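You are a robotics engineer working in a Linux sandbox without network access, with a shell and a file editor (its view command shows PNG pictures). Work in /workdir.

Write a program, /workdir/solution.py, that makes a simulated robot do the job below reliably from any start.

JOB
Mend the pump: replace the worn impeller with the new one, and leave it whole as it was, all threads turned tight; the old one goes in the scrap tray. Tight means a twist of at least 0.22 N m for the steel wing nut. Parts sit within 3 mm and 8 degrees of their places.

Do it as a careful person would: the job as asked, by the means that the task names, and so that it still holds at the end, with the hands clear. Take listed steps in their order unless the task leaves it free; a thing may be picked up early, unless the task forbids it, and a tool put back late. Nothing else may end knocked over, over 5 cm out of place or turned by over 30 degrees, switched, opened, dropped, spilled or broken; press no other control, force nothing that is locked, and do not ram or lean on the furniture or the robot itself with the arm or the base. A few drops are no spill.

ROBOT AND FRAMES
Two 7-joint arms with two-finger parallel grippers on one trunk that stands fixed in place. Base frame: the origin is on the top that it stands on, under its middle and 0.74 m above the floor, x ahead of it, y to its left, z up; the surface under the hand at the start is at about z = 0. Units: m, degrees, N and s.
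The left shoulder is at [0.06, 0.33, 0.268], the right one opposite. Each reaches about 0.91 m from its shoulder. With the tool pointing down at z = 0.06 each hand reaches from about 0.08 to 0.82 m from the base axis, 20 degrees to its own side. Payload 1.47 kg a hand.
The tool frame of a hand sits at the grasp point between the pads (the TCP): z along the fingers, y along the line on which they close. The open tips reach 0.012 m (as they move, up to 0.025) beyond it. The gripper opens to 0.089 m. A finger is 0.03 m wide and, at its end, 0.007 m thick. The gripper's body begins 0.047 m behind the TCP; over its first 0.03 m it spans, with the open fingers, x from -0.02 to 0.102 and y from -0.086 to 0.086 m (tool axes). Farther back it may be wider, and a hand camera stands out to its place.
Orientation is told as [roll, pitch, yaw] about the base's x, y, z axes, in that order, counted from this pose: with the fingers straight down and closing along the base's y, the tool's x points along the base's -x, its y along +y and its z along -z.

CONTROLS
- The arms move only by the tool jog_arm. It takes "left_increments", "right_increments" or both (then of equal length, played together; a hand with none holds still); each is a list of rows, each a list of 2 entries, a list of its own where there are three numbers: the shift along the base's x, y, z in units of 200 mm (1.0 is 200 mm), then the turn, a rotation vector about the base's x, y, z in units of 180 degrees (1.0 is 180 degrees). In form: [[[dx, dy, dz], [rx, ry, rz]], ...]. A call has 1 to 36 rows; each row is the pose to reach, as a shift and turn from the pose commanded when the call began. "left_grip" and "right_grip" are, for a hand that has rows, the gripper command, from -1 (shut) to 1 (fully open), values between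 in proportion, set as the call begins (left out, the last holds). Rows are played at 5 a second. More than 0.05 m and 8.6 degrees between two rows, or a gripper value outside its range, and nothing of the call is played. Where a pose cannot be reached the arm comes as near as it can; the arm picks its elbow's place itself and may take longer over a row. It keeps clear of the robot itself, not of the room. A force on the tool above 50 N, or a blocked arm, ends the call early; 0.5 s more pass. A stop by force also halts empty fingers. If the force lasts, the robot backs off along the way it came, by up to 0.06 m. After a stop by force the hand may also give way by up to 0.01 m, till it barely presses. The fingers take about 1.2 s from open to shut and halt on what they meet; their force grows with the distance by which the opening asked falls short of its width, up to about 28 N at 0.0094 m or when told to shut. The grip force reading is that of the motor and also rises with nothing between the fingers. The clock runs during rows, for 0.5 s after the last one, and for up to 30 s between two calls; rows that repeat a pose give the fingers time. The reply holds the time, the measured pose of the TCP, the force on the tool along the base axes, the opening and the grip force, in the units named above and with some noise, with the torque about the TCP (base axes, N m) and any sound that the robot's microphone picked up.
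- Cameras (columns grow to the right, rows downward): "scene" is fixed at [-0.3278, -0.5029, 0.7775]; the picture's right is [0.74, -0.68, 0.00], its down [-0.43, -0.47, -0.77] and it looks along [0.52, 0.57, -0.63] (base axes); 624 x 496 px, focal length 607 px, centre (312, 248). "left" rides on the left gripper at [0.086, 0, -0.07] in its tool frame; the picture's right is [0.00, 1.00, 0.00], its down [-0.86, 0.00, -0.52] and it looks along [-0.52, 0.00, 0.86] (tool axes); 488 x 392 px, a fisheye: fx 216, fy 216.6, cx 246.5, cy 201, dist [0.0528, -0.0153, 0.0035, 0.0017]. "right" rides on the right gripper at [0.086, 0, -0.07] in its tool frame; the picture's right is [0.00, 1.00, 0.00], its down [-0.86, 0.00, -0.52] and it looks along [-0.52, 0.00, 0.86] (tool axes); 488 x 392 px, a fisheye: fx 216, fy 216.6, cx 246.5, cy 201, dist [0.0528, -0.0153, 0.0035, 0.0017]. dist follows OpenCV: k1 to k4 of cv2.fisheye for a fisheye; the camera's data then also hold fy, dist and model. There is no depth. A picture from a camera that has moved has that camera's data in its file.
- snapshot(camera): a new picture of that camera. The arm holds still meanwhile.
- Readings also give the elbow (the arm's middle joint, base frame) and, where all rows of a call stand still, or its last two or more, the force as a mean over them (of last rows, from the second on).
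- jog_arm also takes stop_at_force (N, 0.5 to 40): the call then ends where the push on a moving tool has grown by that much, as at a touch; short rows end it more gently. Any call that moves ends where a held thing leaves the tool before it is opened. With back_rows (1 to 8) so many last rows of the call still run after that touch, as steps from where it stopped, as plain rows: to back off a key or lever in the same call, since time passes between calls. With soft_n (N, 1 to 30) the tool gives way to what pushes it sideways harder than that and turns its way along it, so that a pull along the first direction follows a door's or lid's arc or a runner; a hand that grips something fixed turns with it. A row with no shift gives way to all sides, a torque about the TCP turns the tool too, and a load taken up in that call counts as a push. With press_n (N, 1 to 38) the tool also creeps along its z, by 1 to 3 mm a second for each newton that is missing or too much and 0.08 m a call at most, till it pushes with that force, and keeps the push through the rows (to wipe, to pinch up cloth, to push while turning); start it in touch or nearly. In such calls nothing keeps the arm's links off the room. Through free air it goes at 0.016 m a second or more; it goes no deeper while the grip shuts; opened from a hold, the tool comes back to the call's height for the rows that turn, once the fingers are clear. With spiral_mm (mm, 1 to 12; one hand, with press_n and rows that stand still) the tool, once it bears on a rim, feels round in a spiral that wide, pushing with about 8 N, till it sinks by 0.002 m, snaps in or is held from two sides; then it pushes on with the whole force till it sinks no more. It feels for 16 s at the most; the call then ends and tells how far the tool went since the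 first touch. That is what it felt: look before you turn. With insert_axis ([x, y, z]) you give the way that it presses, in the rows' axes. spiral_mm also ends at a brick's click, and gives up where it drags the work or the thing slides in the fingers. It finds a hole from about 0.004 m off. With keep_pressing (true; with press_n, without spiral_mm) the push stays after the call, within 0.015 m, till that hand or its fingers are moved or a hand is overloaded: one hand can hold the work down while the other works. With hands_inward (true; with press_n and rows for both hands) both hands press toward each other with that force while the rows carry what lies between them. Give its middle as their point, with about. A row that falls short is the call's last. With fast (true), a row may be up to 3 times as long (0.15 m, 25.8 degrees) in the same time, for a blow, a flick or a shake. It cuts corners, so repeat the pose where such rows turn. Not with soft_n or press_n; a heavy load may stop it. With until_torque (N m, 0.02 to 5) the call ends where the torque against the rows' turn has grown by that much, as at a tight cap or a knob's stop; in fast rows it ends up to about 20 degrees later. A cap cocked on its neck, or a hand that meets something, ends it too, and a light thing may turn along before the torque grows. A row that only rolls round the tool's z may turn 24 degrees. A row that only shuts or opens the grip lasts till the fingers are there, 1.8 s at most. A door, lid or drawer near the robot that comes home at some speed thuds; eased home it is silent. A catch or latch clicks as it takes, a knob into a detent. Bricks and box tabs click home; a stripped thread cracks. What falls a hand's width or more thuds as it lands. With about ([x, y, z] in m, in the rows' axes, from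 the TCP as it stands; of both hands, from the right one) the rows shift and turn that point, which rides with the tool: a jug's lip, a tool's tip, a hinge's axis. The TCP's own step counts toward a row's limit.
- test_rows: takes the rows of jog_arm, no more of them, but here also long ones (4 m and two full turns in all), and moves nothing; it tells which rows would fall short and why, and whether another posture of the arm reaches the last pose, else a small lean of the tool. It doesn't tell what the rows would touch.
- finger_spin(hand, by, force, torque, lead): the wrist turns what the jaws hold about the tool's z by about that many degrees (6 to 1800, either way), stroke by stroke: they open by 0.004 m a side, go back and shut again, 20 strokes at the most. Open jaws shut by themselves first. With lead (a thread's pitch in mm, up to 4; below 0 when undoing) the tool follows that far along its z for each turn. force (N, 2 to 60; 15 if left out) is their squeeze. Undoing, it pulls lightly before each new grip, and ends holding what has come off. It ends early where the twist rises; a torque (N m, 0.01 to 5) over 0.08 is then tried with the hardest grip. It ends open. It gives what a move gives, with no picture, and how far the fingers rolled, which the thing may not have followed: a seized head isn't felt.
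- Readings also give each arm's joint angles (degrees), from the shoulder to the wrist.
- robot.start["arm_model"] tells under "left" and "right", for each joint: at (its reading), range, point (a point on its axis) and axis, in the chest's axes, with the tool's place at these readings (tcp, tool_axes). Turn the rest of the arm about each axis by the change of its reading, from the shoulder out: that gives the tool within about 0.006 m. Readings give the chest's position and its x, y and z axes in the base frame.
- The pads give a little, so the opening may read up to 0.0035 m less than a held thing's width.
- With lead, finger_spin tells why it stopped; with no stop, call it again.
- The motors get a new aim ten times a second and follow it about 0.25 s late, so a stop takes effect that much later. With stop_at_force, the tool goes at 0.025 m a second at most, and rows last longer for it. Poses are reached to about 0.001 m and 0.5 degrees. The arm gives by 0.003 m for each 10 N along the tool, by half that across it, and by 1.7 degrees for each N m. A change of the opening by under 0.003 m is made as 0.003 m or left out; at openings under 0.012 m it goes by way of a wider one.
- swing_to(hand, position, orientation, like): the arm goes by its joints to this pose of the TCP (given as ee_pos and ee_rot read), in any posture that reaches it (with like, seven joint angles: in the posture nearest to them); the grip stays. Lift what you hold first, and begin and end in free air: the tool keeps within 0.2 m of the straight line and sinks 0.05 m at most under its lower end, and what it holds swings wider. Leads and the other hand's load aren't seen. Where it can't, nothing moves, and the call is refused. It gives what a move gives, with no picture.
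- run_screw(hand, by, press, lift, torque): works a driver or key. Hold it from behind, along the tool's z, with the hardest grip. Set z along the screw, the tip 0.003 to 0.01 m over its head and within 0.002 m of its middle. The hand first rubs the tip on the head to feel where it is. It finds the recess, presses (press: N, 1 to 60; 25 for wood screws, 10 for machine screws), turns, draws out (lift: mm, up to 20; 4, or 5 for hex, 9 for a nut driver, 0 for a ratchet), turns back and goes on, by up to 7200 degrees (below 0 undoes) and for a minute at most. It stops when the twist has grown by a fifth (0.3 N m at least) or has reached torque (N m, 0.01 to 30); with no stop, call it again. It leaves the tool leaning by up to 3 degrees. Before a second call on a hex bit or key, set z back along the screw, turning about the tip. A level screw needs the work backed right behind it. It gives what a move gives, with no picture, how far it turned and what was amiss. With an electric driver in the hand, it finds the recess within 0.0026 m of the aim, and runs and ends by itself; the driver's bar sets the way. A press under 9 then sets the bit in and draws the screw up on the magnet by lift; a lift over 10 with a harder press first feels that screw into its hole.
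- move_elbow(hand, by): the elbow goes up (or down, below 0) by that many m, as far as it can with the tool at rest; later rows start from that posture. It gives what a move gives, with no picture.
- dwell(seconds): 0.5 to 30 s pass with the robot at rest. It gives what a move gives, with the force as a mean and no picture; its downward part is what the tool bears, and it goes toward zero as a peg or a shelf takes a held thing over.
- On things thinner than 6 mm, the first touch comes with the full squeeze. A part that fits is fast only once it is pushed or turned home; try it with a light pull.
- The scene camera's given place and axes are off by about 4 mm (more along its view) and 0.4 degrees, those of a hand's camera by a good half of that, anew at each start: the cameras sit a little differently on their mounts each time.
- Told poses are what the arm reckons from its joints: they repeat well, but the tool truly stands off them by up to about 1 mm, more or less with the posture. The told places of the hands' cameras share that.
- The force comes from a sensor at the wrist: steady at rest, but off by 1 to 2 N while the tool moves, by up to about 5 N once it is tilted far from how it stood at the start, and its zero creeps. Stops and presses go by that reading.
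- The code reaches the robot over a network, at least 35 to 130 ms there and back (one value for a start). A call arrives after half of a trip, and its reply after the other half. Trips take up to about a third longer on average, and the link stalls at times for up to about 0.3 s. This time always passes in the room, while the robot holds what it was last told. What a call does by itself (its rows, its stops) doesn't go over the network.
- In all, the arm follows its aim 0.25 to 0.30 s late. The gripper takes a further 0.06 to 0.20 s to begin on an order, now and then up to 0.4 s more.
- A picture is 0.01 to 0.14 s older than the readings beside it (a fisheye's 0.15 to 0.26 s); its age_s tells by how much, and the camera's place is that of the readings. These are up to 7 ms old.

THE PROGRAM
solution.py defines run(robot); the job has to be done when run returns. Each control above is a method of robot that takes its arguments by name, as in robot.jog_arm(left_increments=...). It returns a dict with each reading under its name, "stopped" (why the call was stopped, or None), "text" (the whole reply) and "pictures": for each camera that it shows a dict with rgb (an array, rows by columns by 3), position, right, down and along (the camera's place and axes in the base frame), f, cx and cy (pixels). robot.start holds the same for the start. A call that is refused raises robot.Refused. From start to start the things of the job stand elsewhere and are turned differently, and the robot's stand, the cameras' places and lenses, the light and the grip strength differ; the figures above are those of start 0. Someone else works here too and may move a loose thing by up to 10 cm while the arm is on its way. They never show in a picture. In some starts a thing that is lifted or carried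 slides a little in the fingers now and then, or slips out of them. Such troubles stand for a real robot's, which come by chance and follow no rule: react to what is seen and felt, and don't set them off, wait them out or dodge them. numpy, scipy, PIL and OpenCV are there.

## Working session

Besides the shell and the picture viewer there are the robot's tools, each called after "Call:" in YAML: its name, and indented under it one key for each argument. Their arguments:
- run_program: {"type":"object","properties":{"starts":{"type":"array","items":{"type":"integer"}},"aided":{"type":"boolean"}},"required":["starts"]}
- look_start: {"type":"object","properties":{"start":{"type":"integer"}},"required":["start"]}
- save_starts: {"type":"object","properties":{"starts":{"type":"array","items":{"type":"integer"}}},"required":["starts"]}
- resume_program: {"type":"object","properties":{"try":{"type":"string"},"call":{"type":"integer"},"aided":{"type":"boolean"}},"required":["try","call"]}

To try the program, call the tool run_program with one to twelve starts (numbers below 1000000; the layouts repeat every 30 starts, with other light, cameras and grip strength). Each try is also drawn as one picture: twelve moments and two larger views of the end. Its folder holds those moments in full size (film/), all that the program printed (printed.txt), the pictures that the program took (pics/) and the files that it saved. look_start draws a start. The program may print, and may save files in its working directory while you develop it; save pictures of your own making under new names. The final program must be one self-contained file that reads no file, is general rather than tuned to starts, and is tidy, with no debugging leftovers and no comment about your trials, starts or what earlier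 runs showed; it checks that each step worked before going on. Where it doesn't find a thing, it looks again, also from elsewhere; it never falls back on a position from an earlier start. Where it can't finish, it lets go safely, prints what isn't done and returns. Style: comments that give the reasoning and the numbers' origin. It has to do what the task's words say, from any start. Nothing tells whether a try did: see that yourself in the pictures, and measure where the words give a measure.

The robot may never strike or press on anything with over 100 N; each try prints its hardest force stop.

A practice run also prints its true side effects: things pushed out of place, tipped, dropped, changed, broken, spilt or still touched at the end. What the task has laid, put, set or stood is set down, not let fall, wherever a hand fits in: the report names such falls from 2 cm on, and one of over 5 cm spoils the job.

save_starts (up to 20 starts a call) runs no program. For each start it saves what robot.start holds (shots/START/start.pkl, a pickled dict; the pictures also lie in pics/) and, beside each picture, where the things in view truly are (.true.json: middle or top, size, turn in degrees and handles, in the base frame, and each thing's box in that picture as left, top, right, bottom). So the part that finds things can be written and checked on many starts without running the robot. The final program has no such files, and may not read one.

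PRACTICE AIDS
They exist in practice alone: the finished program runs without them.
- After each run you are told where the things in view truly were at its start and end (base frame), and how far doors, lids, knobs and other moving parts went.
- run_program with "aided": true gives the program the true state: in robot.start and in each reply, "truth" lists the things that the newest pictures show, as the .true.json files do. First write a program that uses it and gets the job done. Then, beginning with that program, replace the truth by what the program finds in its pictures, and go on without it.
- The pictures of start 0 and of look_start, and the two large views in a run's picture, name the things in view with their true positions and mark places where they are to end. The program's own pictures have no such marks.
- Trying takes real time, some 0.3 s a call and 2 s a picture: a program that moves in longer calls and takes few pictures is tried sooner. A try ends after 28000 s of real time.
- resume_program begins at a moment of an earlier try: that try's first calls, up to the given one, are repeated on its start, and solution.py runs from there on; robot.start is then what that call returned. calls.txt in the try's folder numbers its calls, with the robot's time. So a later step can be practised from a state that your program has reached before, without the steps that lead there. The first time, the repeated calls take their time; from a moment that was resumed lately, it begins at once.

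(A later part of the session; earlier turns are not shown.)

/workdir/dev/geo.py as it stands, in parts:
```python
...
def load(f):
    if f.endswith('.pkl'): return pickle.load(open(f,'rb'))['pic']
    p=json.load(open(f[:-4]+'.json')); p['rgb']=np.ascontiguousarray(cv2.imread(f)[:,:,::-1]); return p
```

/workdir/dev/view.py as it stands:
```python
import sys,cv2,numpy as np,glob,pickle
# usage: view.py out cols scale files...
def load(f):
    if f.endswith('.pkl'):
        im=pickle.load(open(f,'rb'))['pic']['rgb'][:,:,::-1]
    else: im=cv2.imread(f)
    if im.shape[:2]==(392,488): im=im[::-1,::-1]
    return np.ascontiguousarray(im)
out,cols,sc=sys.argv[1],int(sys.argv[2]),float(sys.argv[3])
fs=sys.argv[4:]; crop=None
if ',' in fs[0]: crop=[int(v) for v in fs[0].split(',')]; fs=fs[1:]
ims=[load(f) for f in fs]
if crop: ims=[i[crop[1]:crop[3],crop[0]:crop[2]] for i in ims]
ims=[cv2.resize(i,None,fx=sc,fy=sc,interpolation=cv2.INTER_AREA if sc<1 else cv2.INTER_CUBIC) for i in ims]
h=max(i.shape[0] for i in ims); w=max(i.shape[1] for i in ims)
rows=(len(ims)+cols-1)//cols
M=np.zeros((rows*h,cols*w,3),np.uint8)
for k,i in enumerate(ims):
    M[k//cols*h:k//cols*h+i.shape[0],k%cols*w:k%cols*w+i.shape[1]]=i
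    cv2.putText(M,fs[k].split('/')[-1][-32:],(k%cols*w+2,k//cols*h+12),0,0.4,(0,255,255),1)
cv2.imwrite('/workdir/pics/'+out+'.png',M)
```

Call:
run_program:
  starts: [0,1,2,3,4,5,6,7,8,9,10,11]
  aided: true

```text
start 0: the program ran to its end; ended at 24 s after 21 calls; force stops 0; side effects: none; picture: runs/018_start0/film.png
truly, at the start (base frame, m): pump gasket middle [0.175, 0.05, 0.101], turned -90.0 degrees; new impeller middle [0.053, -0.136, 0.013], turned 57.0 degrees; pump housing middle [0.184, 0.042, 0.129], turned -90.0 degrees; pump strainer middle [0.175, 0.05, 0.164], turned -90.0 degrees; steel wing nut middle [0.237, 0.05, 0.177], turned -90.0 degrees; steel wing nut middle [0.144, 0.104, 0.177], turned -90.0 degrees; steel wing nut middle [0.144, -0.004, 0.177], turned -90.0 degrees; scrap tray top [0.225, -0.113, 0.004], turned 84.0 degrees; pump leaflet middle [0.463, 0.07, 0.133], turned -92.0 degrees; pump motor middle [0.175, 0.05, 0.088], turned -90.0 degrees; scrap tray middle [0.225, -0.113, 0.014], turned -96.0 degrees
truly, at the end (base frame, m): pump gasket middle [0.175, 0.05, 0.101], turned -90.0 degrees; new impeller middle [0.053, -0.136, 0.013], turned 57.0 degrees; pump housing middle [0.184, 0.042, 0.129], turned -90.0 degrees; pump strainer middle [0.175, 0.05, 0.164], turned -90.0 degrees; steel wing nut middle [0.237, 0.05, 0.177], turned -90.0 degrees; steel wing nut middle [0.144, 0.104, 0.177], turned -90.0 degrees; steel wing nut middle [0.144, -0.004, 0.177], turned -90.0 degrees; scrap tray top [0.225, -0.113, 0.004], turned 84.0 degrees; pump motor middle [0.175, 0.05, 0.088], turned -90.0 degrees; scrap tray middle [0.225, -0.113, 0.014], turned -96.0 degrees; pump leaflet middle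 [0.463, 0.07, 0.133], turned -92.0 degrees
[40.8, -18.5, 27.2, 116.8, 8.6, 79.7, 85.2] [0.0069, -0.3439, 0.561]

start 1: the program ran to its end; ended at 25 s after 21 calls; force stops 0; side effects: none; picture: runs/018_start1/film.png
truly, at the start (base frame, m): pump gasket middle [0.175, 0.05, 0.101], turned -90.0 degrees; new impeller middle [0.112, -0.126, 0.013], turned 46.0 degrees; pump housing middle [0.184, 0.042, 0.129], turned -90.0 degrees; pump strainer middle [0.175, 0.05, 0.164], turned -90.0 degrees; steel wing nut middle [0.237, 0.05, 0.177], turned -90.0 degrees; steel wing nut middle [0.144, 0.104, 0.177], turned -90.0 degrees; steel wing nut middle [0.144, -0.004, 0.177], turned -90.0 degrees; scrap tray top [0.245, -0.156, 0.004], turned 86.0 degrees; pump leaflet middle [0.415, 0.165, 0.133], turned -98.0 degrees; pump motor middle [0.175, 0.05, 0.088], turned -90.0 degrees; scrap tray middle [0.245, -0.156, 0.014], turned -94.0 degrees
truly, at the end (base frame, m): pump gasket middle [0.175, 0.05, 0.101], turned -90.0 degrees; new impeller middle [0.112, -0.126, 0.013], turned 46.0 degrees; pump housing middle [0.184, 0.042, 0.129], turned -90.0 degrees; pump strainer middle [0.175, 0.05, 0.164], turned -90.0 degrees; steel wing nut middle [0.237, 0.05, 0.177], turned -90.0 degrees; steel wing nut middle [0.144, 0.104, 0.177], turned -90.0 degrees; steel wing nut middle [0.144, -0.004, 0.177], turned -90.0 degrees; scrap tray top [0.245, -0.156, 0.004], turned 86.0 degrees; pump motor middle [0.175, 0.05, 0.088], turned -90.0 degrees; scrap tray middle [0.245, -0.156, 0.014], turned -94.0 degrees; pump leaflet middle [0.415, 0.165, 0.133], turned -98.0 degrees
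[41.0, -18.4, 27.1, 116.6, 8.5, 80.0, 85.5] [0.0078, -0.344, 0.561]

start 2: the program ran to its end; ended at 24 s after 21 calls; force stops 0; side effects: none; picture: runs/018_start2/film.png
truly, at the start (base frame, m): pump gasket middle [0.175, 0.05, 0.101], turned -90.0 degrees; new impeller middle [0.032, -0.159, 0.013], turned 25.0 degrees; pump housing middle [0.184, 0.042, 0.129], turned -90.0 degrees; pump strainer middle [0.175, 0.05, 0.164], turned -90.0 degrees; steel wing nut middle [0.237, 0.05, 0.177], turned -90.0 degrees; steel wing nut middle [0.144, 0.104, 0.177], turned -90.0 degrees; steel wing nut middle [0.144, -0.004, 0.177], turned -90.0 degrees; scrap tray top [0.287, -0.186, 0.004], turned 99.0 degrees; pump leaflet middle [0.464, 0.207, 0.133], turned -101.0 degrees; pump motor middle [0.175, 0.05, 0.088], turned -90.0 degrees; scrap tray middle [0.287, -0.186, 0.014], turned -81.0 degrees
truly, at the end (base frame, m): pump gasket middle [0.175, 0.05, 0.101], turned -90.0 degrees; new impeller middle [0.032, -0.159, 0.013], turned 25.0 degrees; pump housing middle [0.184, 0.042, 0.129], turned -90.0 degrees; pump strainer middle [0.175, 0.05, 0.164], turned -90.0 degrees; steel wing nut middle [0.237, 0.05, 0.177], turned -90.0 degrees; steel wing nut middle [0.144, 0.104, 0.177], turned -90.0 degrees; steel wing nut middle [0.144, -0.004, 0.177], turned -90.0 degrees; scrap tray top [0.287, -0.186, 0.004], turned 99.0 degrees; pump motor middle [0.175, 0.05, 0.088], turned -90.0 degrees; scrap tray middle [0.287, -0.186, 0.014], turned -81.0 degrees; pump leaflet middle [0.464, 0.207, 0.133], turned -101.0 degrees
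[38.1, -18.8, 29.4, 116.6, 9.3, 80.0, 84.9] [0.004, -0.341, 0.5599]

start 3: the program ran to its end; ended at 24 s after 21 calls; force stops 0; side effects: none; picture: runs/018_start3/film.png
truly, at the start (base frame, m): pump gasket middle [0.175, 0.05, 0.101], turned -90.0 degrees; new impeller middle [0.098, -0.216, 0.013], turned -166.0 degrees; pump housing middle [0.184, 0.042, 0.129], turned -90.0 degrees; pump strainer middle [0.175, 0.05, 0.164], turned -90.0 degrees; steel wing nut middle [0.237, 0.05, 0.177], turned -90.0 degrees; steel wing nut middle [0.144, 0.104, 0.177], turned -90.0 degrees; steel wing nut middle [0.144, -0.004, 0.177], turned -90.0 degrees; scrap tray top [0.245, -0.168, 0.004], turned 84.0 degrees; pump leaflet middle [0.479, 0.068, 0.133], turned -104.0 degrees; scrap tray middle [0.245, -0.168, 0.014], turned -96.0 degrees; slide box middle [0.28, -0.46, 0.01], turned -94.0 degrees; pump motor middle [0.175, 0.05, 0.088], turned -90.0 degrees
truly, at the end (base frame, m): pump gasket middle [0.175, 0.05, 0.101], turned -90.0 degrees; new impeller middle [0.098, -0.216, 0.013], turned -166.0 degrees; pump housing middle [0.184, 0.042, 0.129], turned -90.0 degrees; pump strainer middle [0.175, 0.05, 0.164], turned -90.0 degrees; steel wing nut middle [0.237, 0.05, 0.177], turned -90.0 degrees; steel wing nut middle [0.144, 0.104, 0.177], turned -90.0 degrees; steel wing nut middle [0.144, -0.004, 0.177], turned -90.0 degrees; scrap tray top [0.245, -0.168, 0.004], turned 84.0 degrees; scrap tray middle [0.245, -0.168, 0.014], turned -96.0 degrees; pump motor middle [0.175, 0.05, 0.088], turned -90.0 degrees; slide box middle [0.28, -0.46, 0.01], turned -94.0 degrees; green mailer left inner wall middle [0.108, -0.523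, 0.002], turned to -0.0 degrees (shut 90.0, open 0.0)
truly, parts that move: green mailer left inner wall turns from 90 (shut) to 0 (open) degrees: -0 at the start, -0 to -0 on the way, -0 at the end
[38.4, -18.8, 29.2, 116.6, 9.3, 80.1, 84.7] [0.0039, -0.3421, 0.5599]

start 4: the program ran to its end; ended at 25 s after 21 calls; force stops 0; side effects: none; picture: runs/018_start4/film.png
truly, at the start (base frame, m): pump gasket middle [0.175, 0.05, 0.101], turned -90.0 degrees; new impeller middle [0.086, -0.149, 0.013], turned 93.0 degrees; pump housing middle [0.184, 0.042, 0.129], turned -90.0 degrees; pump strainer middle [0.175, 0.05, 0.164], turned -90.0 degrees; steel wing nut middle [0.237, 0.05, 0.177], turned -90.0 degrees; steel wing nut middle [0.144, 0.104, 0.177], turned -90.0 degrees; steel wing nut middle [0.144, -0.004, 0.177], turned -90.0 degrees; scrap tray top [0.324, -0.181, 0.004], turned 82.0 degrees; pump leaflet middle [0.516, 0.079, 0.133], turned -91.0 degrees; scrap tray middle [0.324, -0.181, 0.014], turned -98.0 degrees; pump motor middle [0.175, 0.05, 0.088], turned -90.0 degrees
truly, at the end (base frame, m): new impeller middle [0.086, -0.149, 0.013], turned 93.0 degrees; pump housing middle [0.184, 0.042, 0.129], turned -90.0 degrees; pump strainer middle [0.175, 0.05, 0.164], turned -90.0 degrees; steel wing nut middle [0.237, 0.05, 0.177], turned -90.0 degrees; steel wing nut middle [0.144, 0.104, 0.177], turned -90.0 degrees; steel wing nut middle [0.144, -0.004, 0.177], turned -90.0 degrees; scrap tray top [0.324, -0.181, 0.004], turned 82.0 degrees; pump motor middle [0.175, 0.05, 0.088], turned -90.0 degrees; scrap tray middle [0.324, -0.181, 0.014], turned -98.0 degrees
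[38.2, -18.5, 29.5, 116.2, 9.2, 80.4, 84.8] [0.005, -0.34, 0.5601]

start 5: the program ran to its end; ended at 24 s after 21 calls; force stops 0; side effects: none; picture: runs/018_start5/film.png
truly, at the start (base frame, m): pump gasket middle [0.175, 0.05, 0.101], turned -90.0 degrees; new impeller middle [0.09, -0.13, 0.013], turned -16.0 degrees; pump housing middle [0.184, 0.042, 0.129], turned -90.0 degrees; pump strainer middle [0.175, 0.05, 0.164], turned -90.0 degrees; steel wing nut middle [0.237, 0.05, 0.177], turned -90.0 degrees; steel wing nut middle [0.144, 0.104, 0.177], turned -90.0 degrees; steel wing nut middle [0.144, -0.004, 0.177], turned -90.0 degrees; scrap tray top [0.296, -0.148, 0.004], turned -76.0 degrees; pump leaflet middle [0.424, 0.188, 0.133], turned -104.0 degrees; pump motor middle [0.175, 0.05, 0.088], turned -90.0 degrees; scrap tray middle [0.296, -0.148, 0.014], turned 104.0 degrees
truly, at the end (base frame, m): pump gasket middle [0.175, 0.05, 0.101], turned -90.0 degrees; new impeller middle [0.09, -0.13, 0.013], turned -16.0 degrees; pump housing middle [0.184, 0.042, 0.129], turned -90.0 degrees; pump strainer middle [0.175, 0.05, 0.164], turned -90.0 degrees; steel wing nut middle [0.237, 0.05, 0.177], turned -90.0 degrees; steel wing nut middle [0.144, 0.104, 0.177], turned -90.0 degrees; steel wing nut middle [0.144, -0.004, 0.177], turned -90.0 degrees; scrap tray top [0.296, -0.148, 0.004], turned -76.0 degrees; pump motor middle [0.175, 0.05, 0.088], turned -90.0 degrees; scrap tray middle [0.296, -0.148, 0.014], turned 104.0 degrees; pump leaflet middle [0.424, 0.188, 0.133], turned -104.0 degrees
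[34.5, -19.6, 32.3, 116.5, 10.5, 80.3, 83.4] [-0.002, -0.3389, 0.559]

start 6: the program ran to its end; ended at 24 s after 21 calls; force stops 0; side effects: none; picture: runs/018_start6/film.png
truly, at the start (base frame, m): pump gasket middle [0.175, 0.05, 0.101], turned -90.0 degrees; new impeller middle [0.075, -0.113, 0.013], turned -45.0 degrees; pump housing middle [0.184, 0.042, 0.129], turned -90.0 degrees; pump strainer middle [0.175, 0.05, 0.164], turned -90.0 degrees; steel wing nut middle [0.237, 0.05, 0.177], turned -90.0 degrees; steel wing nut middle [0.144, 0.104, 0.177], turned -90.0 degrees; steel wing nut middle [0.144, -0.004, 0.177], turned -90.0 degrees; scrap tray top [0.363, -0.147, 0.004], turned 102.0 degrees; pump leaflet middle [0.426, 0.208, 0.133], turned -97.0 degrees; scrap tray middle [0.363, -0.147, 0.014], turned -78.0 degrees
truly, at the end (base frame, m): pump gasket middle [0.175, 0.05, 0.101], turned -90.0 degrees; new impeller middle [0.075, -0.113, 0.013], turned -45.0 degrees; pump housing middle [0.184, 0.042, 0.129], turned -90.0 degrees; pump strainer middle [0.175, 0.05, 0.164], turned -90.0 degrees; steel wing nut middle [0.237, 0.05, 0.177], turned -90.0 degrees; steel wing nut middle [0.144, 0.104, 0.177], turned -90.0 degrees; steel wing nut middle [0.144, -0.004, 0.177], turned -90.0 degrees; scrap tray top [0.363, -0.147, 0.004], turned 102.0 degrees; pump motor middle [0.175, 0.05, 0.088], turned -90.0 degrees; scrap tray middle [0.363, -0.147, 0.014], turned -78.0 degrees; pump leaflet middle [0.426, 0.208, 0.133], turned -97.0 degrees
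[40.8, -18.3, 27.2, 116.6, 8.5, 80.0, 85.3] [0.0078, -0.3429, 0.5611]

start 7: the program ran to its end; ended at 25 s after 21 calls; force stops 0; side effects: none; picture: runs/018_start7/film.png
truly, at the start (base frame, m): pump gasket middle [0.175, 0.05, 0.101], turned -90.0 degrees; new impeller middle [0.14, -0.128, 0.013], turned -86.0 degrees; pump housing middle [0.184, 0.042, 0.129], turned -90.0 degrees; pump strainer middle [0.175, 0.05, 0.164], turned -90.0 degrees; steel wing nut middle [0.237, 0.05, 0.177], turned -90.0 degrees; steel wing nut middle [0.144, 0.104, 0.177], turned -90.0 degrees; steel wing nut middle [0.144, -0.004, 0.177], turned -90.0 degrees; scrap tray top [0.344, -0.168, 0.004], turned 127.0 degrees; pump leaflet middle [0.429, 0.17, 0.133], turned -83.0 degrees; scrap tray middle [0.344, -0.168, 0.014], turned -53.0 degrees; pump motor middle [0.175, 0.05, 0.088], turned -90.0 degrees
truly, at the end (base frame, m): pump gasket middle [0.175, 0.05, 0.101], turned -90.0 degrees; new impeller middle [0.14, -0.128, 0.013], turned -86.0 degrees; pump housing middle [0.184, 0.042, 0.129], turned -90.0 degrees; pump strainer middle [0.175, 0.05, 0.164], turned -90.0 degrees; steel wing nut middle [0.237, 0.05, 0.177], turned -90.0 degrees; steel wing nut middle [0.144, 0.104, 0.177], turned -90.0 degrees; steel wing nut middle [0.144, -0.004, 0.177], turned -90.0 degrees; scrap tray top [0.344, -0.168, 0.004], turned 127.0 degrees; pump motor middle [0.175, 0.05, 0.088], turned -90.0 degrees; scrap tray middle [0.344, -0.168, 0.014], turned -53.0 degrees; pump leaflet middle [0.429, 0.17, 0.133], turned -83.0 degrees
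[36.8, -19.1, 30.5, 116.6, 9.8, 80.1, 84.4] [0.0019, -0.34, 0.5602]

start 8: the program ran to its end; ended at 25 s after 21 calls; force stops 0; side effects: none; picture: runs/018_start8/film.png
truly, at the start (base frame, m): pump gasket middle [0.175, 0.05, 0.101], turned -90.0 degrees; new impeller middle [0.025, -0.128, 0.013], turned 94.0 degrees; pump housing middle [0.184, 0.042, 0.129], turned -90.0 degrees; pump strainer middle [0.175, 0.05, 0.164], turned -90.0 degrees; steel wing nut middle [0.237, 0.05, 0.177], turned -90.0 degrees; steel wing nut middle [0.144, 0.104, 0.177], turned -90.0 degrees; steel wing nut middle [0.144, -0.004, 0.177], turned -90.0 degrees; scrap tray top [0.201, -0.137, 0.004], turned 79.0 degrees; pump leaflet middle [0.445, 0.149, 0.133], turned -75.0 degrees; pump motor middle [0.175, 0.05, 0.088], turned -90.0 degrees; scrap tray middle [0.201, -0.137, 0.014], turned -101.0 degrees
truly, at the end (base frame, m): pump gasket middle [0.175, 0.05, 0.101], turned -90.0 degrees; new impeller middle [0.025, -0.128, 0.013], turned 94.0 degrees; pump housing middle [0.184, 0.042, 0.129], turned -90.0 degrees; pump strainer middle [0.175, 0.05, 0.164], turned -90.0 degrees; steel wing nut middle [0.237, 0.05, 0.177], turned -90.0 degrees; steel wing nut middle [0.144, 0.104, 0.177], turned -90.0 degrees; steel wing nut middle [0.144, -0.004, 0.177], turned -90.0 degrees; scrap tray top [0.201, -0.137, 0.004], turned 79.0 degrees; pump motor middle [0.175, 0.05, 0.088], turned -90.0 degrees; scrap tray middle [0.201, -0.137, 0.014], turned -101.0 degrees
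[40.5, -18.3, 27.5, 116.5, 8.6, 80.1, 85.2] [0.0079, -0.3431, 0.561]

start 9: the program ran to its end; ended at 19 s after 21 calls; force stops 0; side effects: none; picture: runs/018_start9/film.png
truly, at the start (base frame, m): pump gasket middle [0.175, 0.0, 0.101], turned -90.0 degrees; new impeller middle [0.035, -0.194, 0.013], turned 74.0 degrees; pump housing middle [0.184, -0.008, 0.129], turned -90.0 degrees; pump strainer middle [0.175, 0.0, 0.164], turned -90.0 degrees; steel wing nut middle [0.237, 0.0, 0.177], turned -90.0 degrees; steel wing nut middle [0.144, 0.054, 0.177], turned -90.0 degrees; steel wing nut middle [0.144, -0.054, 0.177], turned -90.0 degrees; scrap tray top [0.251, -0.216, 0.004], turned 178.0 degrees; pump leaflet middle [0.431, 0.14, 0.133], turned -73.0 degrees; slide box middle [0.28, -0.51, 0.01], turned -94.0 degrees; pump motor middle [0.175, 0.0, 0.088], turned -90.0 degrees; mailer leaflet middle [0.534, -0.76, 0.133], turned -90.0 degrees
truly, at the end (base frame, m): new impeller middle [0.035, -0.194, 0.013], turned 74.0 degrees; pump housing middle [0.176, -0.014, 0.129], turned -101.0 degrees; pump strainer middle [0.169, -0.004, 0.164], turned -101.0 degrees; steel wing nut middle [0.23, -0.016, 0.177], turned -101.0 degrees; steel wing nut middle [0.149, 0.054, 0.177], turned -101.0 degrees; steel wing nut middle [0.128, -0.051, 0.177], turned -114.0 degrees; scrap tray top [0.251, -0.216, 0.004], turned 178.0 degrees; scrap tray middle [0.251, -0.216, 0.014], turned -2.0 degrees; pump motor middle [0.169, -0.004, 0.088], turned -101.0 degrees; pump leaflet middle [0.431, 0.14, 0.133], turned -73.0 degrees
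[-106.0, -100.2, 19.7, 118.2, 51.3, 154.8, 175.0] [0.159, -0.0492, 0.2651]

start 10: the program ran to its end; ended at 23 s after 21 calls; force stops 0; side effects: none; picture: runs/018_start10/film.png
truly, at the start (base frame, m): pump gasket middle [0.175, 0.05, 0.101], turned -90.0 degrees; new impeller middle [0.076, -0.209, 0.013], turned -55.0 degrees; pump housing middle [0.184, 0.042, 0.129], turned -90.0 degrees; pump strainer middle [0.175, 0.05, 0.164], turned -90.0 degrees; steel wing nut middle [0.237, 0.05, 0.177], turned -90.0 degrees; steel wing nut middle [0.144, 0.104, 0.177], turned -90.0 degrees; steel wing nut middle [0.144, -0.004, 0.177], turned -90.0 degrees; scrap tray top [0.235, -0.14, 0.004], turned -25.0 degrees; pump leaflet middle [0.43, 0.201, 0.133], turned -82.0 degrees
truly, at the end (base frame, m): new impeller middle [0.076, -0.209, 0.013], turned -55.0 degrees; pump housing middle [0.184, 0.042, 0.129], turned -90.0 degrees; pump strainer middle [0.175, 0.05, 0.164], turned -90.0 degrees; steel wing nut middle [0.237, 0.05, 0.177], turned -90.0 degrees; steel wing nut middle [0.144, 0.104, 0.177], turned -90.0 degrees; steel wing nut middle [0.144, -0.004, 0.177], turned -90.0 degrees; scrap tray top [0.235, -0.14, 0.004], turned -25.0 degrees; scrap tray middle [0.235, -0.14, 0.014], turned 155.0 degrees; pump motor middle [0.175, 0.05, 0.088], turned -90.0 degrees; slide box middle [0.28, -0.46, 0.01], turned -94.0 degrees; green mailer left inner wall middle [0.108, -0.523, 0.002], turned to -0.0 degrees (shut 90.0, open 0.0); pump leaflet middle [0.43, 0.201, 0.133], turned -82.0 degrees
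truly, parts that move: green mailer left inner wall turns from 90 (shut) to 0 (open) degrees: -0 at the start, -0 to -0 on the way, -0 at the end
[42.9, -18.0, 25.5, 116.5, 7.8, 80.0, 85.8] [0.0109, -0.3441, 0.5611]

start 11: the program ran to its end; ended at 26 s after 21 calls; force stops 0; side effects: none; picture: runs/018_start11/film.png
truly, at the start (base frame, m): pump gasket middle [0.175, 0.05, 0.101], turned -90.0 degrees; new impeller middle [0.102, -0.185, 0.013], turned -35.0 degrees; pump housing middle [0.184, 0.042, 0.129], turned -90.0 degrees; pump strainer middle [0.175, 0.05, 0.164], turned -90.0 degrees; steel wing nut middle [0.237, 0.05, 0.177], turned -90.0 degrees; steel wing nut middle [0.144, 0.104, 0.177], turned -90.0 degrees; steel wing nut middle [0.144, -0.004, 0.177], turned -90.0 degrees; scrap tray top [0.274, -0.18, 0.004], turned 56.0 degrees; pump leaflet middle [0.514, -0.003, 0.133], turned -95.0 degrees; pump motor middle [0.175, 0.05, 0.088], turned -90.0 degrees; scrap tray middle [0.274, -0.18, 0.014], turned -124.0 degrees
truly, at the end (base frame, m): pump gasket middle [0.175, 0.05, 0.101], turned -90.0 degrees; new impeller middle [0.102, -0.185, 0.013], turned -35.0 degrees; pump housing middle [0.184, 0.042, 0.129], turned -90.0 degrees; pump strainer middle [0.175, 0.05, 0.164], turned -90.0 degrees; steel wing nut middle [0.237, 0.05, 0.177], turned -90.0 degrees; steel wing nut middle [0.144, 0.104, 0.177], turned -90.0 degrees; steel wing nut middle [0.144, -0.004, 0.177], turned -90.0 degrees; scrap tray top [0.274, -0.18, 0.004], turned 56.0 degrees; pump motor middle [0.175, 0.05, 0.088], turned -90.0 degrees; scrap tray middle [0.274, -0.18, 0.014], turned -124.0 degrees; slide box middle [0.28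, -0.46, 0.01], turned -94.0 degrees; pump leaflet middle [0.514, -0.003, 0.133], turned -95.0 degrees
[42.9, -17.9, 25.6, 116.4, 7.8, 80.1, 86.1] [0.0119, -0.3441, 0.5611]
```

```bash
cd /workdir; python - <<'EOF'
import pickle,numpy as np
for s in range(40):
    st=pickle.load(open(f'shots/{s}/start.pkl','rb'))
    print(s,*[ '%s %s %s %s'%(np.round(st[h+'_ee_pos'],2).tolist(),int(st[h+'_ee_rot'][2]),[int(a) for a in st[h+'_joint angles']],np.round(st[h+'_elbow'],2).tolist()) for h in('right','left')],sep=' | ')
EOF
```

```text
0 | [0.34, -0.2, 0.39] 0 [68, -37, -27, 118, -16, 95, -135] [0.03, -0.47, 0.53] | [0.38, 0.09, 0.38] 0 [42, -14, -4, 106, -1, 88, -142] [0.04, 0.35, 0.56]
1 | [0.35, -0.18, 0.42] 0 [69, -31, -27, 108, -13, 99, -136] [0.04, -0.44, 0.54] | [0.36, 0.15, 0.41] 0 [68, -25, -27, 107, -11, 95, -137] [0.05, 0.42, 0.55]
2 | [0.32, -0.23, 0.43] 0 [64, -39, -23, 112, -15, 103, -138] [0.01, -0.47, 0.52] | [0.37, 0.12, 0.4] 0 [51, -18, -13, 107, -4, 90, -141] [0.04, 0.37, 0.56]
3 | [0.32, -0.22, 0.38] 0 [62, -40, -24, 122, -15, 96, -137] [0.01, -0.48, 0.52] | [0.46, 0.08, 0.41] 0 [24, 0, 7, 87, 0, 92, -147] [0.11, 0.3, 0.56]
4 | [0.33, -0.21, 0.4] 0 [64, -38, -24, 117, -15, 97, -137] [0.02, -0.47, 0.53] | [0.37, 0.13, 0.43] 0 [39, -17, -4, 101, -1, 95, -145] [0.03, 0.36, 0.56]
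5 | [0.36, -0.15, 0.43] 0 [61, -23, -21, 105, -8, 96, -140] [0.04, -0.4, 0.56] | [0.37, 0.13, 0.42] 0 [52, -18, -14, 104, -4, 94, -141] [0.04, 0.38, 0.56]
6 | [0.35, -0.17, 0.43] 0 [69, -29, -27, 106, -13, 99, -136] [0.05, -0.43, 0.55] | [0.36, 0.14, 0.47] 0 [61, -18, -22, 93, -7, 103, -141] [0.06, 0.38, 0.56]
7 | [0.34, -0.19, 0.39] 0 [63, -33, -24, 116, -13, 94, -138] [0.03, -0.45, 0.54] | [0.37, 0.14, 0.42] 0 [53, -20, -16, 105, -5, 94, -142] [0.04, 0.38, 0.56]
8 | [0.35, -0.18, 0.4] 0 [68, -33, -27, 115, -14, 95, -135] [0.04, -0.45, 0.54] | [0.36, 0.14, 0.41] 0 [62, -23, -23, 107, -8, 94, -139] [0.04, 0.4, 0.56]
9 | [0.41, -0.46, 0.4] 0 [-67, -24, 35, 107, 13, 92, 146] [0.06, -0.24, 0.55] | [0.39, -0.0, 0.43] 0 [35, 2, 10, 79, 0, 97, -134] [0.11, 0.28, 0.56]
10 | [0.33, -0.21, 0.46] 0 [69, -34, -25, 103, -14, 107, -137] [0.04, -0.45, 0.54] | [0.38, 0.09, 0.46] 0 [34, -9, 2, 88, 0, 100, -143] [0.06, 0.33, 0.57]
11 | [0.34, -0.19, 0.44] 0 [69, -31, -26, 106, -14, 101, -136] [0.04, -0.45, 0.54] | [0.38, 0.09, 0.39] 0 [42, -14, -4, 105, -1, 89, -142] [0.05, 0.35, 0.56]
12 | [0.3, -0.25, 0.45] 0 [65, -42, -23, 111, -16, 108, -137] [0.01, -0.49, 0.52] | [0.32, 0.03, 0.38] 0 [43, -15, 4, 108, 1, 86, -131] [0.04, 0.34, 0.56]
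13 | [0.3, -0.25, 0.42] 0 [62, -44, -22, 117, -16, 104, -138] [-0.0, -0.49, 0.51] | [0.32, 0.0, 0.46] 0 [43, -6, 7, 84, 0, 101, -129] [0.07, 0.31, 0.56]
14 | [0.37, -0.12, 0.37] 0 [56, -20, -18, 113, -6, 86, -140] [0.04, -0.39, 0.56] | [0.33, 0.2, 0.38] 0 [60, -36, -22, 120, -13, 94, -139] [0.01, 0.46, 0.53]
15 | [0.35, -0.17, 0.39] 0 [68, -31, -27, 114, -13, 93, -136] [0.04, -0.44, 0.54] | [0.37, 0.13, 0.46] 0 [51, -15, -14, 93, -3, 101, -142] [0.05, 0.36, 0.56]
16 | [0.32, -0.23, 0.46] 0 [70, -38, -25, 106, -16, 108, -135] [0.03, -0.48, 0.53] | [0.38, 0.08, 0.47] 0 [30, -7, 6, 84, 0, 102, -142] [0.07, 0.32, 0.56]
17 | [0.34, -0.2, 0.37] 0 [67, -38, -27, 122, -16, 93, -135] [0.03, -0.48, 0.53] | [0.46, 0.08, 0.38] 0 [30, 0, 2, 92, 0, 88, -147] [0.1, 0.3, 0.56]
18 | [0.33, -0.21, 0.46] 0 [66, -32, -24, 102, -13, 106, -138] [0.03, -0.45, 0.54] | [0.36, 0.15, 0.4] 0 [76, -29, -32, 111, -15, 94, -133] [0.06, 0.44, 0.55]
19 | [0.3, -0.25, 0.41] 0 [61, -46, -22, 119, -16, 103, -138] [-0.01, -0.5, 0.51] | [0.38, 0.11, 0.47] 0 [41, -11, -5, 88, -1, 102, -143] [0.06, 0.34, 0.57]
20 | [0.36, -0.29, 0.39] 0 [74, -49, -37, 117, -28, 103, -138] [0.04, -0.53, 0.49] | [0.38, 0.11, 0.46] 0 [48, -12, -10, 90, -2, 101, -142] [0.06, 0.35, 0.57]
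21 | [0.28, -0.28, 0.46] 0 [61, -47, -20, 111, -16, 113, -138] [-0.01, -0.5, 0.5] | [0.32, -0.04, 0.39] 0 [55, -3, 0, 94, 0, 89, -124] [0.08, 0.3, 0.56]
22 | [0.41, -0.45, 0.37] 0 [-62, -24, 32, 112, 13, 88, 147] [0.05, -0.24, 0.55] | [0.39, -0.01, 0.4] 0 [41, 0, 4, 87, 0, 91, -134] [0.1, 0.29, 0.56]
23 | [0.34, -0.2, 0.39] 0 [61, -36, -23, 119, -13, 94, -138] [0.01, -0.46, 0.53] | [0.38, 0.08, 0.43] 0 [40, -10, -2, 94, 0, 95, -141] [0.06, 0.33, 0.57]
24 | [0.36, -0.44, 0.41] 0 [-55, -31, 22, 112, 11, 96, 145] [0.01, -0.23, 0.54] | [0.46, 0.02, 0.39] 0 [28, 6, 9, 82, -1, 90, -141] [0.13, 0.28, 0.55]
25 | [0.33, -0.21, 0.4] 0 [68, -38, -26, 117, -16, 97, -135] [0.03, -0.48, 0.53] | [0.38, 0.09, 0.42] 0 [37, -11, 0, 97, 0, 93, -142] [0.05, 0.33, 0.57]
26 | [0.37, -0.27, 0.36] 0 [73, -46, -39, 121, -27, 97, -139] [0.04, -0.52, 0.5] | [0.38, 0.08, 0.38] 0 [41, -11, -2, 104, 0, 87, -141] [0.05, 0.34, 0.57]
27 | [0.31, -0.24, 0.47] 0 [68, -38, -24, 105, -16, 110, -136] [0.03, -0.47, 0.53] | [0.38, 0.09, 0.44] 0 [41, -11, -4, 94, 0, 96, -142] [0.06, 0.34, 0.57]
28 | [0.34, -0.2, 0.45] 0 [69, -32, -26, 104, -14, 104, -137] [0.04, -0.45, 0.54] | [0.32, 0.05, 0.38] 0 [44, -17, 2, 110, 0, 87, -133] [0.03, 0.36, 0.56]
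29 | [0.36, -0.15, 0.46] 0 [70, -22, -27, 97, -10, 102, -137] [0.06, -0.4, 0.56] | [0.37, 0.13, 0.46] 0 [53, -15, -15, 92, -4, 102, -142] [0.05, 0.36, 0.56]
30 | [0.34, -0.19, 0.45] 0 [70, -31, -26, 103, -13, 104, -137] [0.05, -0.44, 0.54] | [0.36, 0.16, 0.37] 0 [62, -29, -24, 118, -11, 88, -138] [0.03, 0.43, 0.55]
31 | [0.33, -0.21, 0.39] 0 [64, -39, -25, 119, -15, 96, -137] [0.02, -0.47, 0.52] | [0.37, 0.11, 0.46] 0 [48, -13, -11, 92, -2, 101, -142] [0.06, 0.35, 0.57]
32 | [0.31, -0.24, 0.39] 0 [62, -44, -23, 123, -16, 98, -137] [-0.0, -0.49, 0.51] | [0.38, 0.08, 0.37] 0 [41, -12, -3, 106, 0, 85, -141] [0.05, 0.34, 0.56]
33 | [0.32, -0.22, 0.39] 0 [62, -41, -24, 121, -16, 97, -137] [0.01, -0.48, 0.52] | [0.38, 0.11, 0.39] 0 [51, -17, -13, 108, -4, 88, -141] [0.04, 0.37, 0.56]
34 | [0.34, -0.19, 0.44] 0 [69, -32, -26, 107, -14, 102, -136] [0.04, -0.45, 0.54] | [0.38, 0.1, 0.38] 0 [51, -16, -12, 108, -3, 87, -140] [0.05, 0.36, 0.56]
35 | [0.34, -0.19, 0.38] 0 [68, -36, -27, 119, -15, 93, -135] [0.03, -0.46, 0.53] | [0.38, 0.1, 0.42] 0 [50, -13, -11, 99, -2, 93, -141] [0.06, 0.35, 0.57]
36 | [0.33, -0.21, 0.41] 0 [67, -37, -26, 114, -15, 99, -136] [0.03, -0.47, 0.53] | [0.37, 0.13, 0.46] 0 [53, -16, -15, 94, -4, 101, -142] [0.05, 0.37, 0.56]
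37 | [0.33, -0.21, 0.47] 0 [69, -34, -25, 102, -15, 107, -137] [0.04, -0.46, 0.54] | [0.38, 0.08, 0.42] 0 [44, -11, -6, 97, -1, 93, -141] [0.06, 0.34, 0.57]
38 | [0.36, -0.15, 0.38] 0 [61, -26, -22, 115, -10, 89, -138] [0.04, -0.42, 0.55] | [0.36, 0.16, 0.42] 0 [48, -24, -13, 108, -5, 94, -144] [0.02, 0.39, 0.56]
39 | [0.33, -0.38, 0.46] 0 [-54, -37, 23, 107, 15, 107, 149] [-0.0, -0.2, 0.53] | [0.39, 0.02, 0.46] 0 [38, 0, 4, 79, 0, 100, -137] [0.1, 0.3, 0.56]
```

View /workdir/runs/018_start9/film.png

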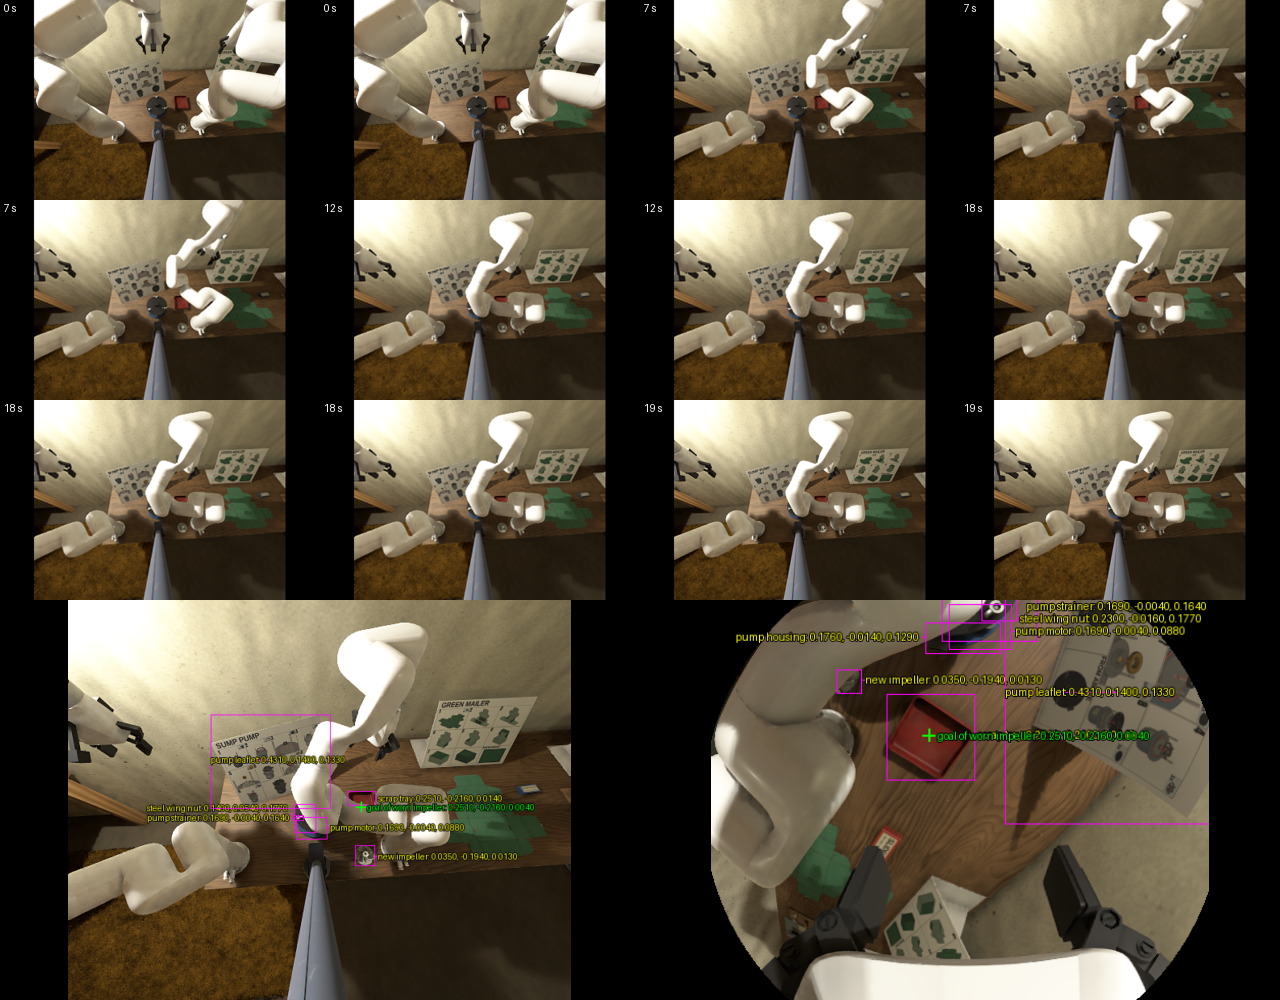

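```bash
cd /workdir; python dev/view.py a 3 1 runs/018_start3/snap_*.pkl
```

```text
(no output)
```

View /workdir/pics/a.png

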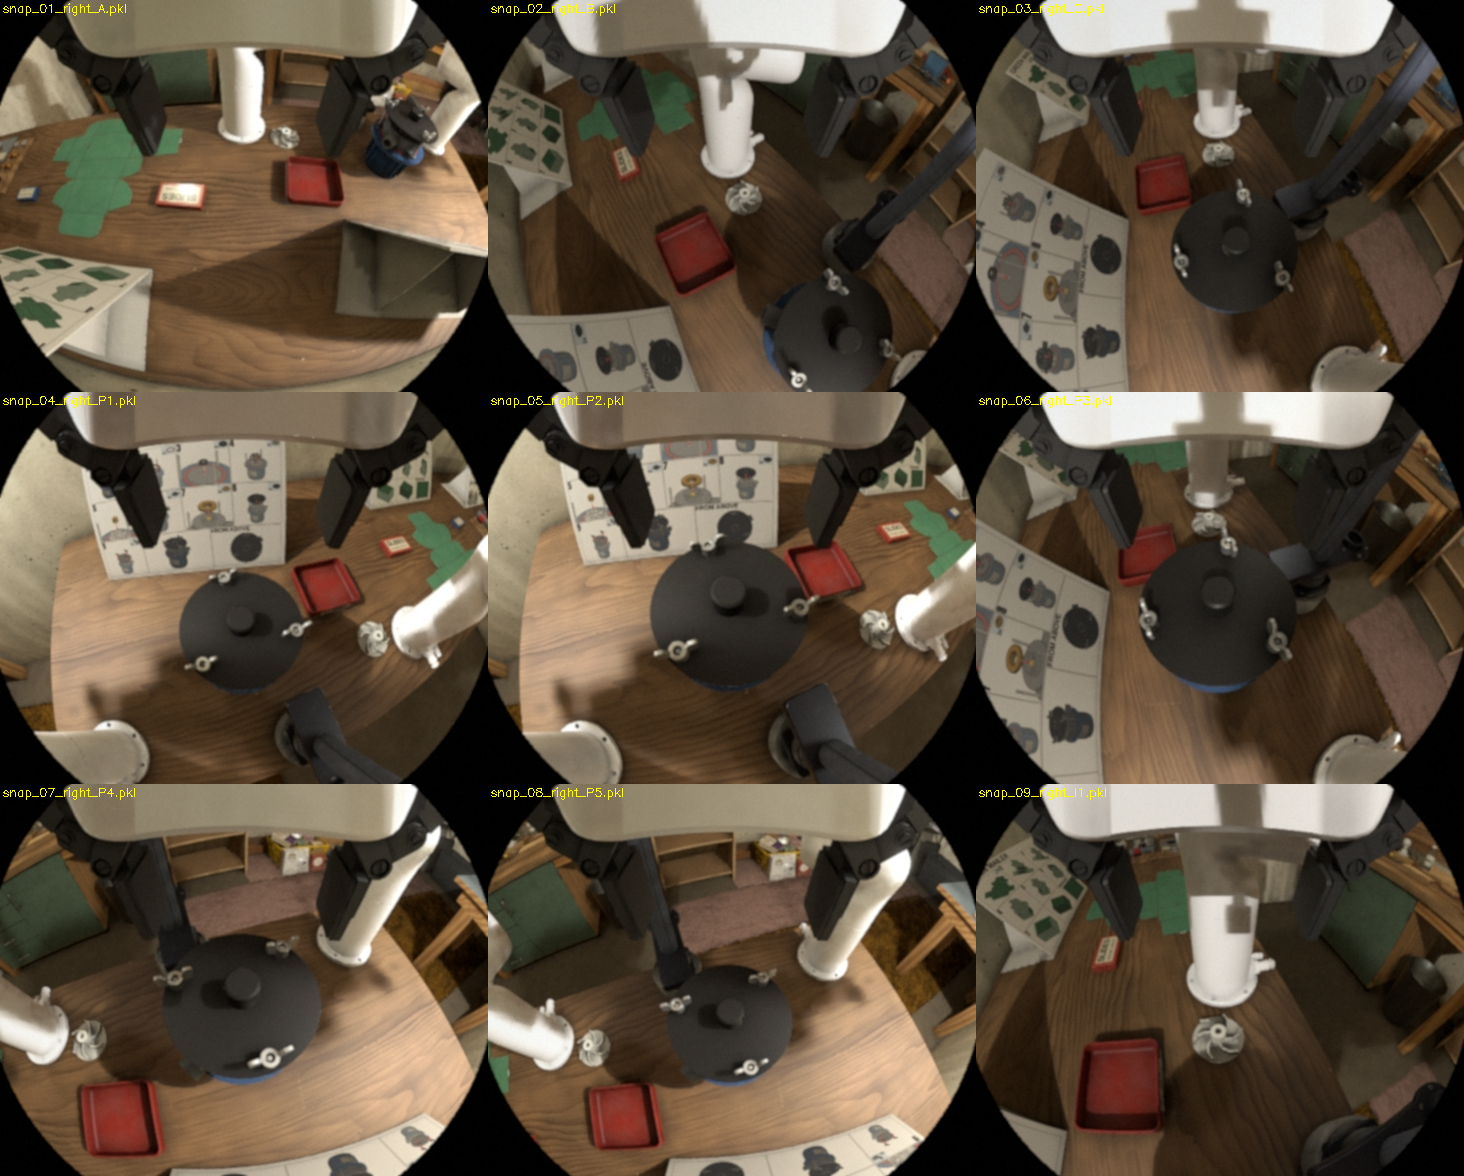

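```bash
cd /workdir; cat > dev/v0.py <<'EOF'
import numpy as np, cv2, pickle, glob
from scipy.spatial.transform import Rotation
from scipy.optimize import least_squares
class View:
    def __init__(self, pic, mount=np.zeros(6)):
        self.pic = pic
        self.rgb = pic['rgb'].astype(np.float32)
        self.aim(mount)
    def frame(self,mount):
        axes = np.array([self.pic[k] for k in ('right', 'down', 'along')], float)
        return np.array(self.pic['position']) + mount[:3] @ axes, Rotation.from_rotvec(mount[3:]).as_matrix() @ axes
    def aim(self, mount):
        self.eye,self.axes=self.frame(mount)
    def pixels(self, points):
        q = (points - self.eye) @ self.axes.T
        r = np.hypot(q[..., 0], q[..., 1]) + 1e-12
        t = np.arctan2(r, q[..., 2]); k = self.pic['dist']; t2=t*t
        s = t * (1 + t2 * (k[0] + t2 * (k[1] + t2 * (k[2] + t2 * k[3])))) / r
        return (self.pic['cx'] + self.pic['f'] * s * q[..., 0]).astype(np.float32), (self.pic['cy'] + self.pic['fy'] * s * q[..., 1]).astype(np.float32)
    def colours(self, points):
        u,v=self.pixels(points)
        return cv2.remap(self.rgb,u,v,cv2.INTER_CUBIC,borderValue=(np.nan,)*3)
    def plane(self,c,half,z,res):
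        a=np.arange(half,-half-1e-9,-res)
        X,Y=np.meshgrid(c[0]+a,c[1]+a,indexing='ij')
        return self.colours(np.stack([X,Y,np.full_like(X,z)],-1))
    def rim(self,c,z,r,width,n=120,gamma=1.0):
        a=np.arange(n)*2*np.pi/n
        px=np.linalg.norm(self.eye-[*c[:2],z])/self.pic['f']
        step=px/3
        s=np.arange(-width-2*px,width+2*px,step)
        prof=0
        for da in (-0.3,0,0.3):
            b=a+da*2*np.pi/n
            P=np.stack([c[0]+np.outer(np.cos(b),r+s),c[1]+np.outer(np.sin(b),r+s),np.full((n,len(s)),z)],-1)
            prof=prof+np.nan_to_num(self.colours(P))/3
        prof=255*(np.clip(prof,0,255)/255)**gamma
        from scipy.ndimage import gaussian_filter1d
        g=np.linalg.norm(gaussian_filter1d(prof,2.0,axis=1,order=1),axis=2)*3
        i=6+np.argmax(g[:,6:-6],1); k=np.arange(n)
        l,m,h=g[k,i-1],g[k,i],g[k,i+1]
        ok=(m>=l)&(m>=h)
        d=s[i]+step*0.5*(l-h)/np.minimum(l-2*m+h,-1e-6)
        P=np.stack([c[0]+np.cos(a)*(r+d),c[1]+np.sin(a)*(r+d),np.full(n,z)],-1)
        return P[ok],m[ok]
def snap(f): return pickle.load(open(f,'rb'))
def calib(views,c,z,r,gamma=1.0,free=True,verbose=False):
    x=np.r_[c,np.zeros(7)]
    for width in (0.007,0.003,0.0015):
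        rays=[]
        for v in views:
            v.aim(x[2:8]); P,m=v.rim(x[:2],z,r,width,gamma=gamma)
            rays.append(((P-v.eye)@v.axes.T,np.minimum(m/10,1)))
        def res(x):
            out=[]
            for v,(q,w) in zip(views,rays):
                e,A=v.frame(x[2:8]); d=q@A
                p=e+d*((z-e[2])/d[:,2])[:,None]
                out.append(w*(np.hypot(*(p[:,:2]-x[:2]).T)-r-x[8])/0.0002)
            return np.r_[np.concatenate(out),x[2:5]/0.002,x[5:8]/0.002,x[8]/(0.0001 if free else 1e-6)]
        s=least_squares(res,x,loss='cauchy',x_scale=0.001); x=s.x
    for v in views: v.aim(x[2:8])
    return x,np.median(np.abs(s.fun))*0.2
def fitc(v,c,z,r,gamma=1.0,freez=False,widths=(0.004,0.0015)):
    x=np.r_[c[:2],r]
    for width in widths:
        P,m=v.rim(x[:2],z,x[2],width,gamma=gamma); w=np.minimum(m/10,1)
        x=least_squares(lambda x:w*(np.hypot(*(P[:,:2]-x[:2]).T)-(x[2] if freez else r))/0.0002,x,loss='cauchy',x_scale=0.001).x
    return x
EOF
cat > dev/t1.py <<'EOF'
import sys; sys.path.insert(0,'dev')
from v0 import *
np.set_printoptions(precision=2,suppress=True,linewidth=200)
M={}
for s in range(12):
  if s==9: continue
  for gamma in (1.0,):
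    fs=sorted(glob.glob(f'runs/018_start{s}/snap_*_P*.pkl'))
    V=[View(snap(f)['pic']) for f in fs]
    x,e=calib(V,[0.175,0.05],0.166,0.073,gamma)
    M[s]=x[2:8]
    print(s,(x[:2]-[0.175,0.05])*1000,x[2:5]*1000,np.degrees(x[5:8]),'dr %.2f'%(x[8]*1000),'e %.2f'%e,'|',*[ (fitc(v,x,0.166,0.073,gamma)[:2]-x[:2])*1000 for v in V])
pickle.dump(M,open('dev/mounts.pkl','wb'))
EOF
python dev/t1.py
```

```text
0 [-0.69  0.64] [-0.97 -1.35  3.03] [ 0.14 -0.06 -0.05] dr 0.73 e 0.18 | [-0.12  0.86] [0.13 0.95] [-0.6   0.77] [ 0.59 -0.35] [0.42 0.35]
1 [0.2  0.62] [ 1.1  -2.16  4.17] [0.07 0.02 0.04] dr -1.07 e 0.21 | [-0.16 -1.  ] [-1.17 -0.42] [ 1.31 -0.38] [-0.84 -0.82] [ 1.14 -0.51]
2 [ 0.36 -0.5 ] [-1.22 -1.54  6.33] [ 0.43 -0.45 -0.01] dr -0.67 e 0.25 | [-0.38  0.38] [0.98 0.1 ] [-0.84 -0.19] [-0.53  0.  ] [-0.64 -0.82]
3 [-0.32 -0.55] [-0.76 -1.08  1.  ] [ 0.49 -0.35 -0.02] dr -0.81 e 0.22 | [-0.51  0.87] [ 0.33 -0.84] [-0.84 -0.64] [-0.64 -0.51] [ 0.53 -0.47]
4 [0.82 0.17] [ 0.27 -2.21  2.72] [-0.12  0.51  0.01] dr -1.05 e 0.21 | [-1.41  0.16] [-0.42  1.27] [-1.08  0.39] [-1.13 -0.53] [ 1.17 -0.35]
5 [-1.32  0.23] [-3.01  0.05 -7.6 ] [ 0.14 -0.13 -0.03] dr 0.46 e 0.22 | [ 0.55 -0.41] [-0.32  0.44] [-0.19  0.39] [0.3  0.25] [ 0.52 -0.2 ]
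6 [ 0.14 -0.15] [-0.02 -0.05  2.8 ] [-0.09  0.01  0.01] dr -0.27 e 0.23 | [0.11 0.07] [0.39 0.17] [-0.41 -0.26] [ 0.21 -0.38] [-0.16 -0.14]
7 [1.08 0.7 ] [ 2.42 -1.01  4.7 ] [0.04 0.11 0.03] dr -0.73 e 0.24 | [-0.02  0.71] [-0.16 -0.59] [-1.05  0.66] [-0.68  0.62] [-0.38 -0.46]
8 [-0.19 -0.83] [3.08 1.38 1.72] [-0.09 -0.24 -0.04] dr -0.00 e 0.18 | [-0.03 -0.04] [-0.02  0.12] [-0.04 -0.08] [0.18 0.19] [-0.13 -0.19]
10 [-0.69 -0.09] [-0.51  2.74 -0.18] [ 0.2  -0.25 -0.03] dr 0.53 e 0.23 | [0.41 0.36] [-0.29 -0.34] [0.65 0.13] [0.5  0.76] [0.31 0.78]
11 [-0.91  0.85] [-1.54  7.61  4.82] [-1.25 -0.69 -0.02] dr -2.34 e 0.33 | [-2.44  1.89] [-2.7  1.2] [ 3.54 -1.16] [-3.73 -0.15] [-2.91 -0.75]
```

```bash
cd /workdir; cat > dev/t2.py <<'EOF'
import sys; sys.path.insert(0,'dev')
from v0 import *
M=pickle.load(open('dev/mounts.pkl','rb'))
rows=[]
for s in (0,8,11):
    for f in sorted(glob.glob(f'runs/018_start{s}/snap_*_P*.pkl')):
        v=View(snap(f)['pic'],M[s] if s!=11 else np.zeros(6))
        a=np.arange(1400)*2*np.pi/1400; r=np.arange(0.065,0.081,0.0002)
        P=np.stack([0.175+np.outer(r,np.cos(a)),0.05+np.outer(r,np.sin(a)),np.full((len(r),len(a)),0.166)],-1)
        im=255*(np.clip(np.nan_to_num(v.colours(P)),0,255)/255)**0.6
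        im[40,::10]=[0,255,0]; im[-1]=255
        rows.append(im)
cv2.imwrite('pics/a.png',np.vstack(rows)[:,:,::-1])
EOF
python dev/t2.py
```

```text
[ WARN:0@0.455] global loadsave.cpp:1063 imwrite_ Unsupported depth image for selected encoder is fallbacked to CV_8U.
```

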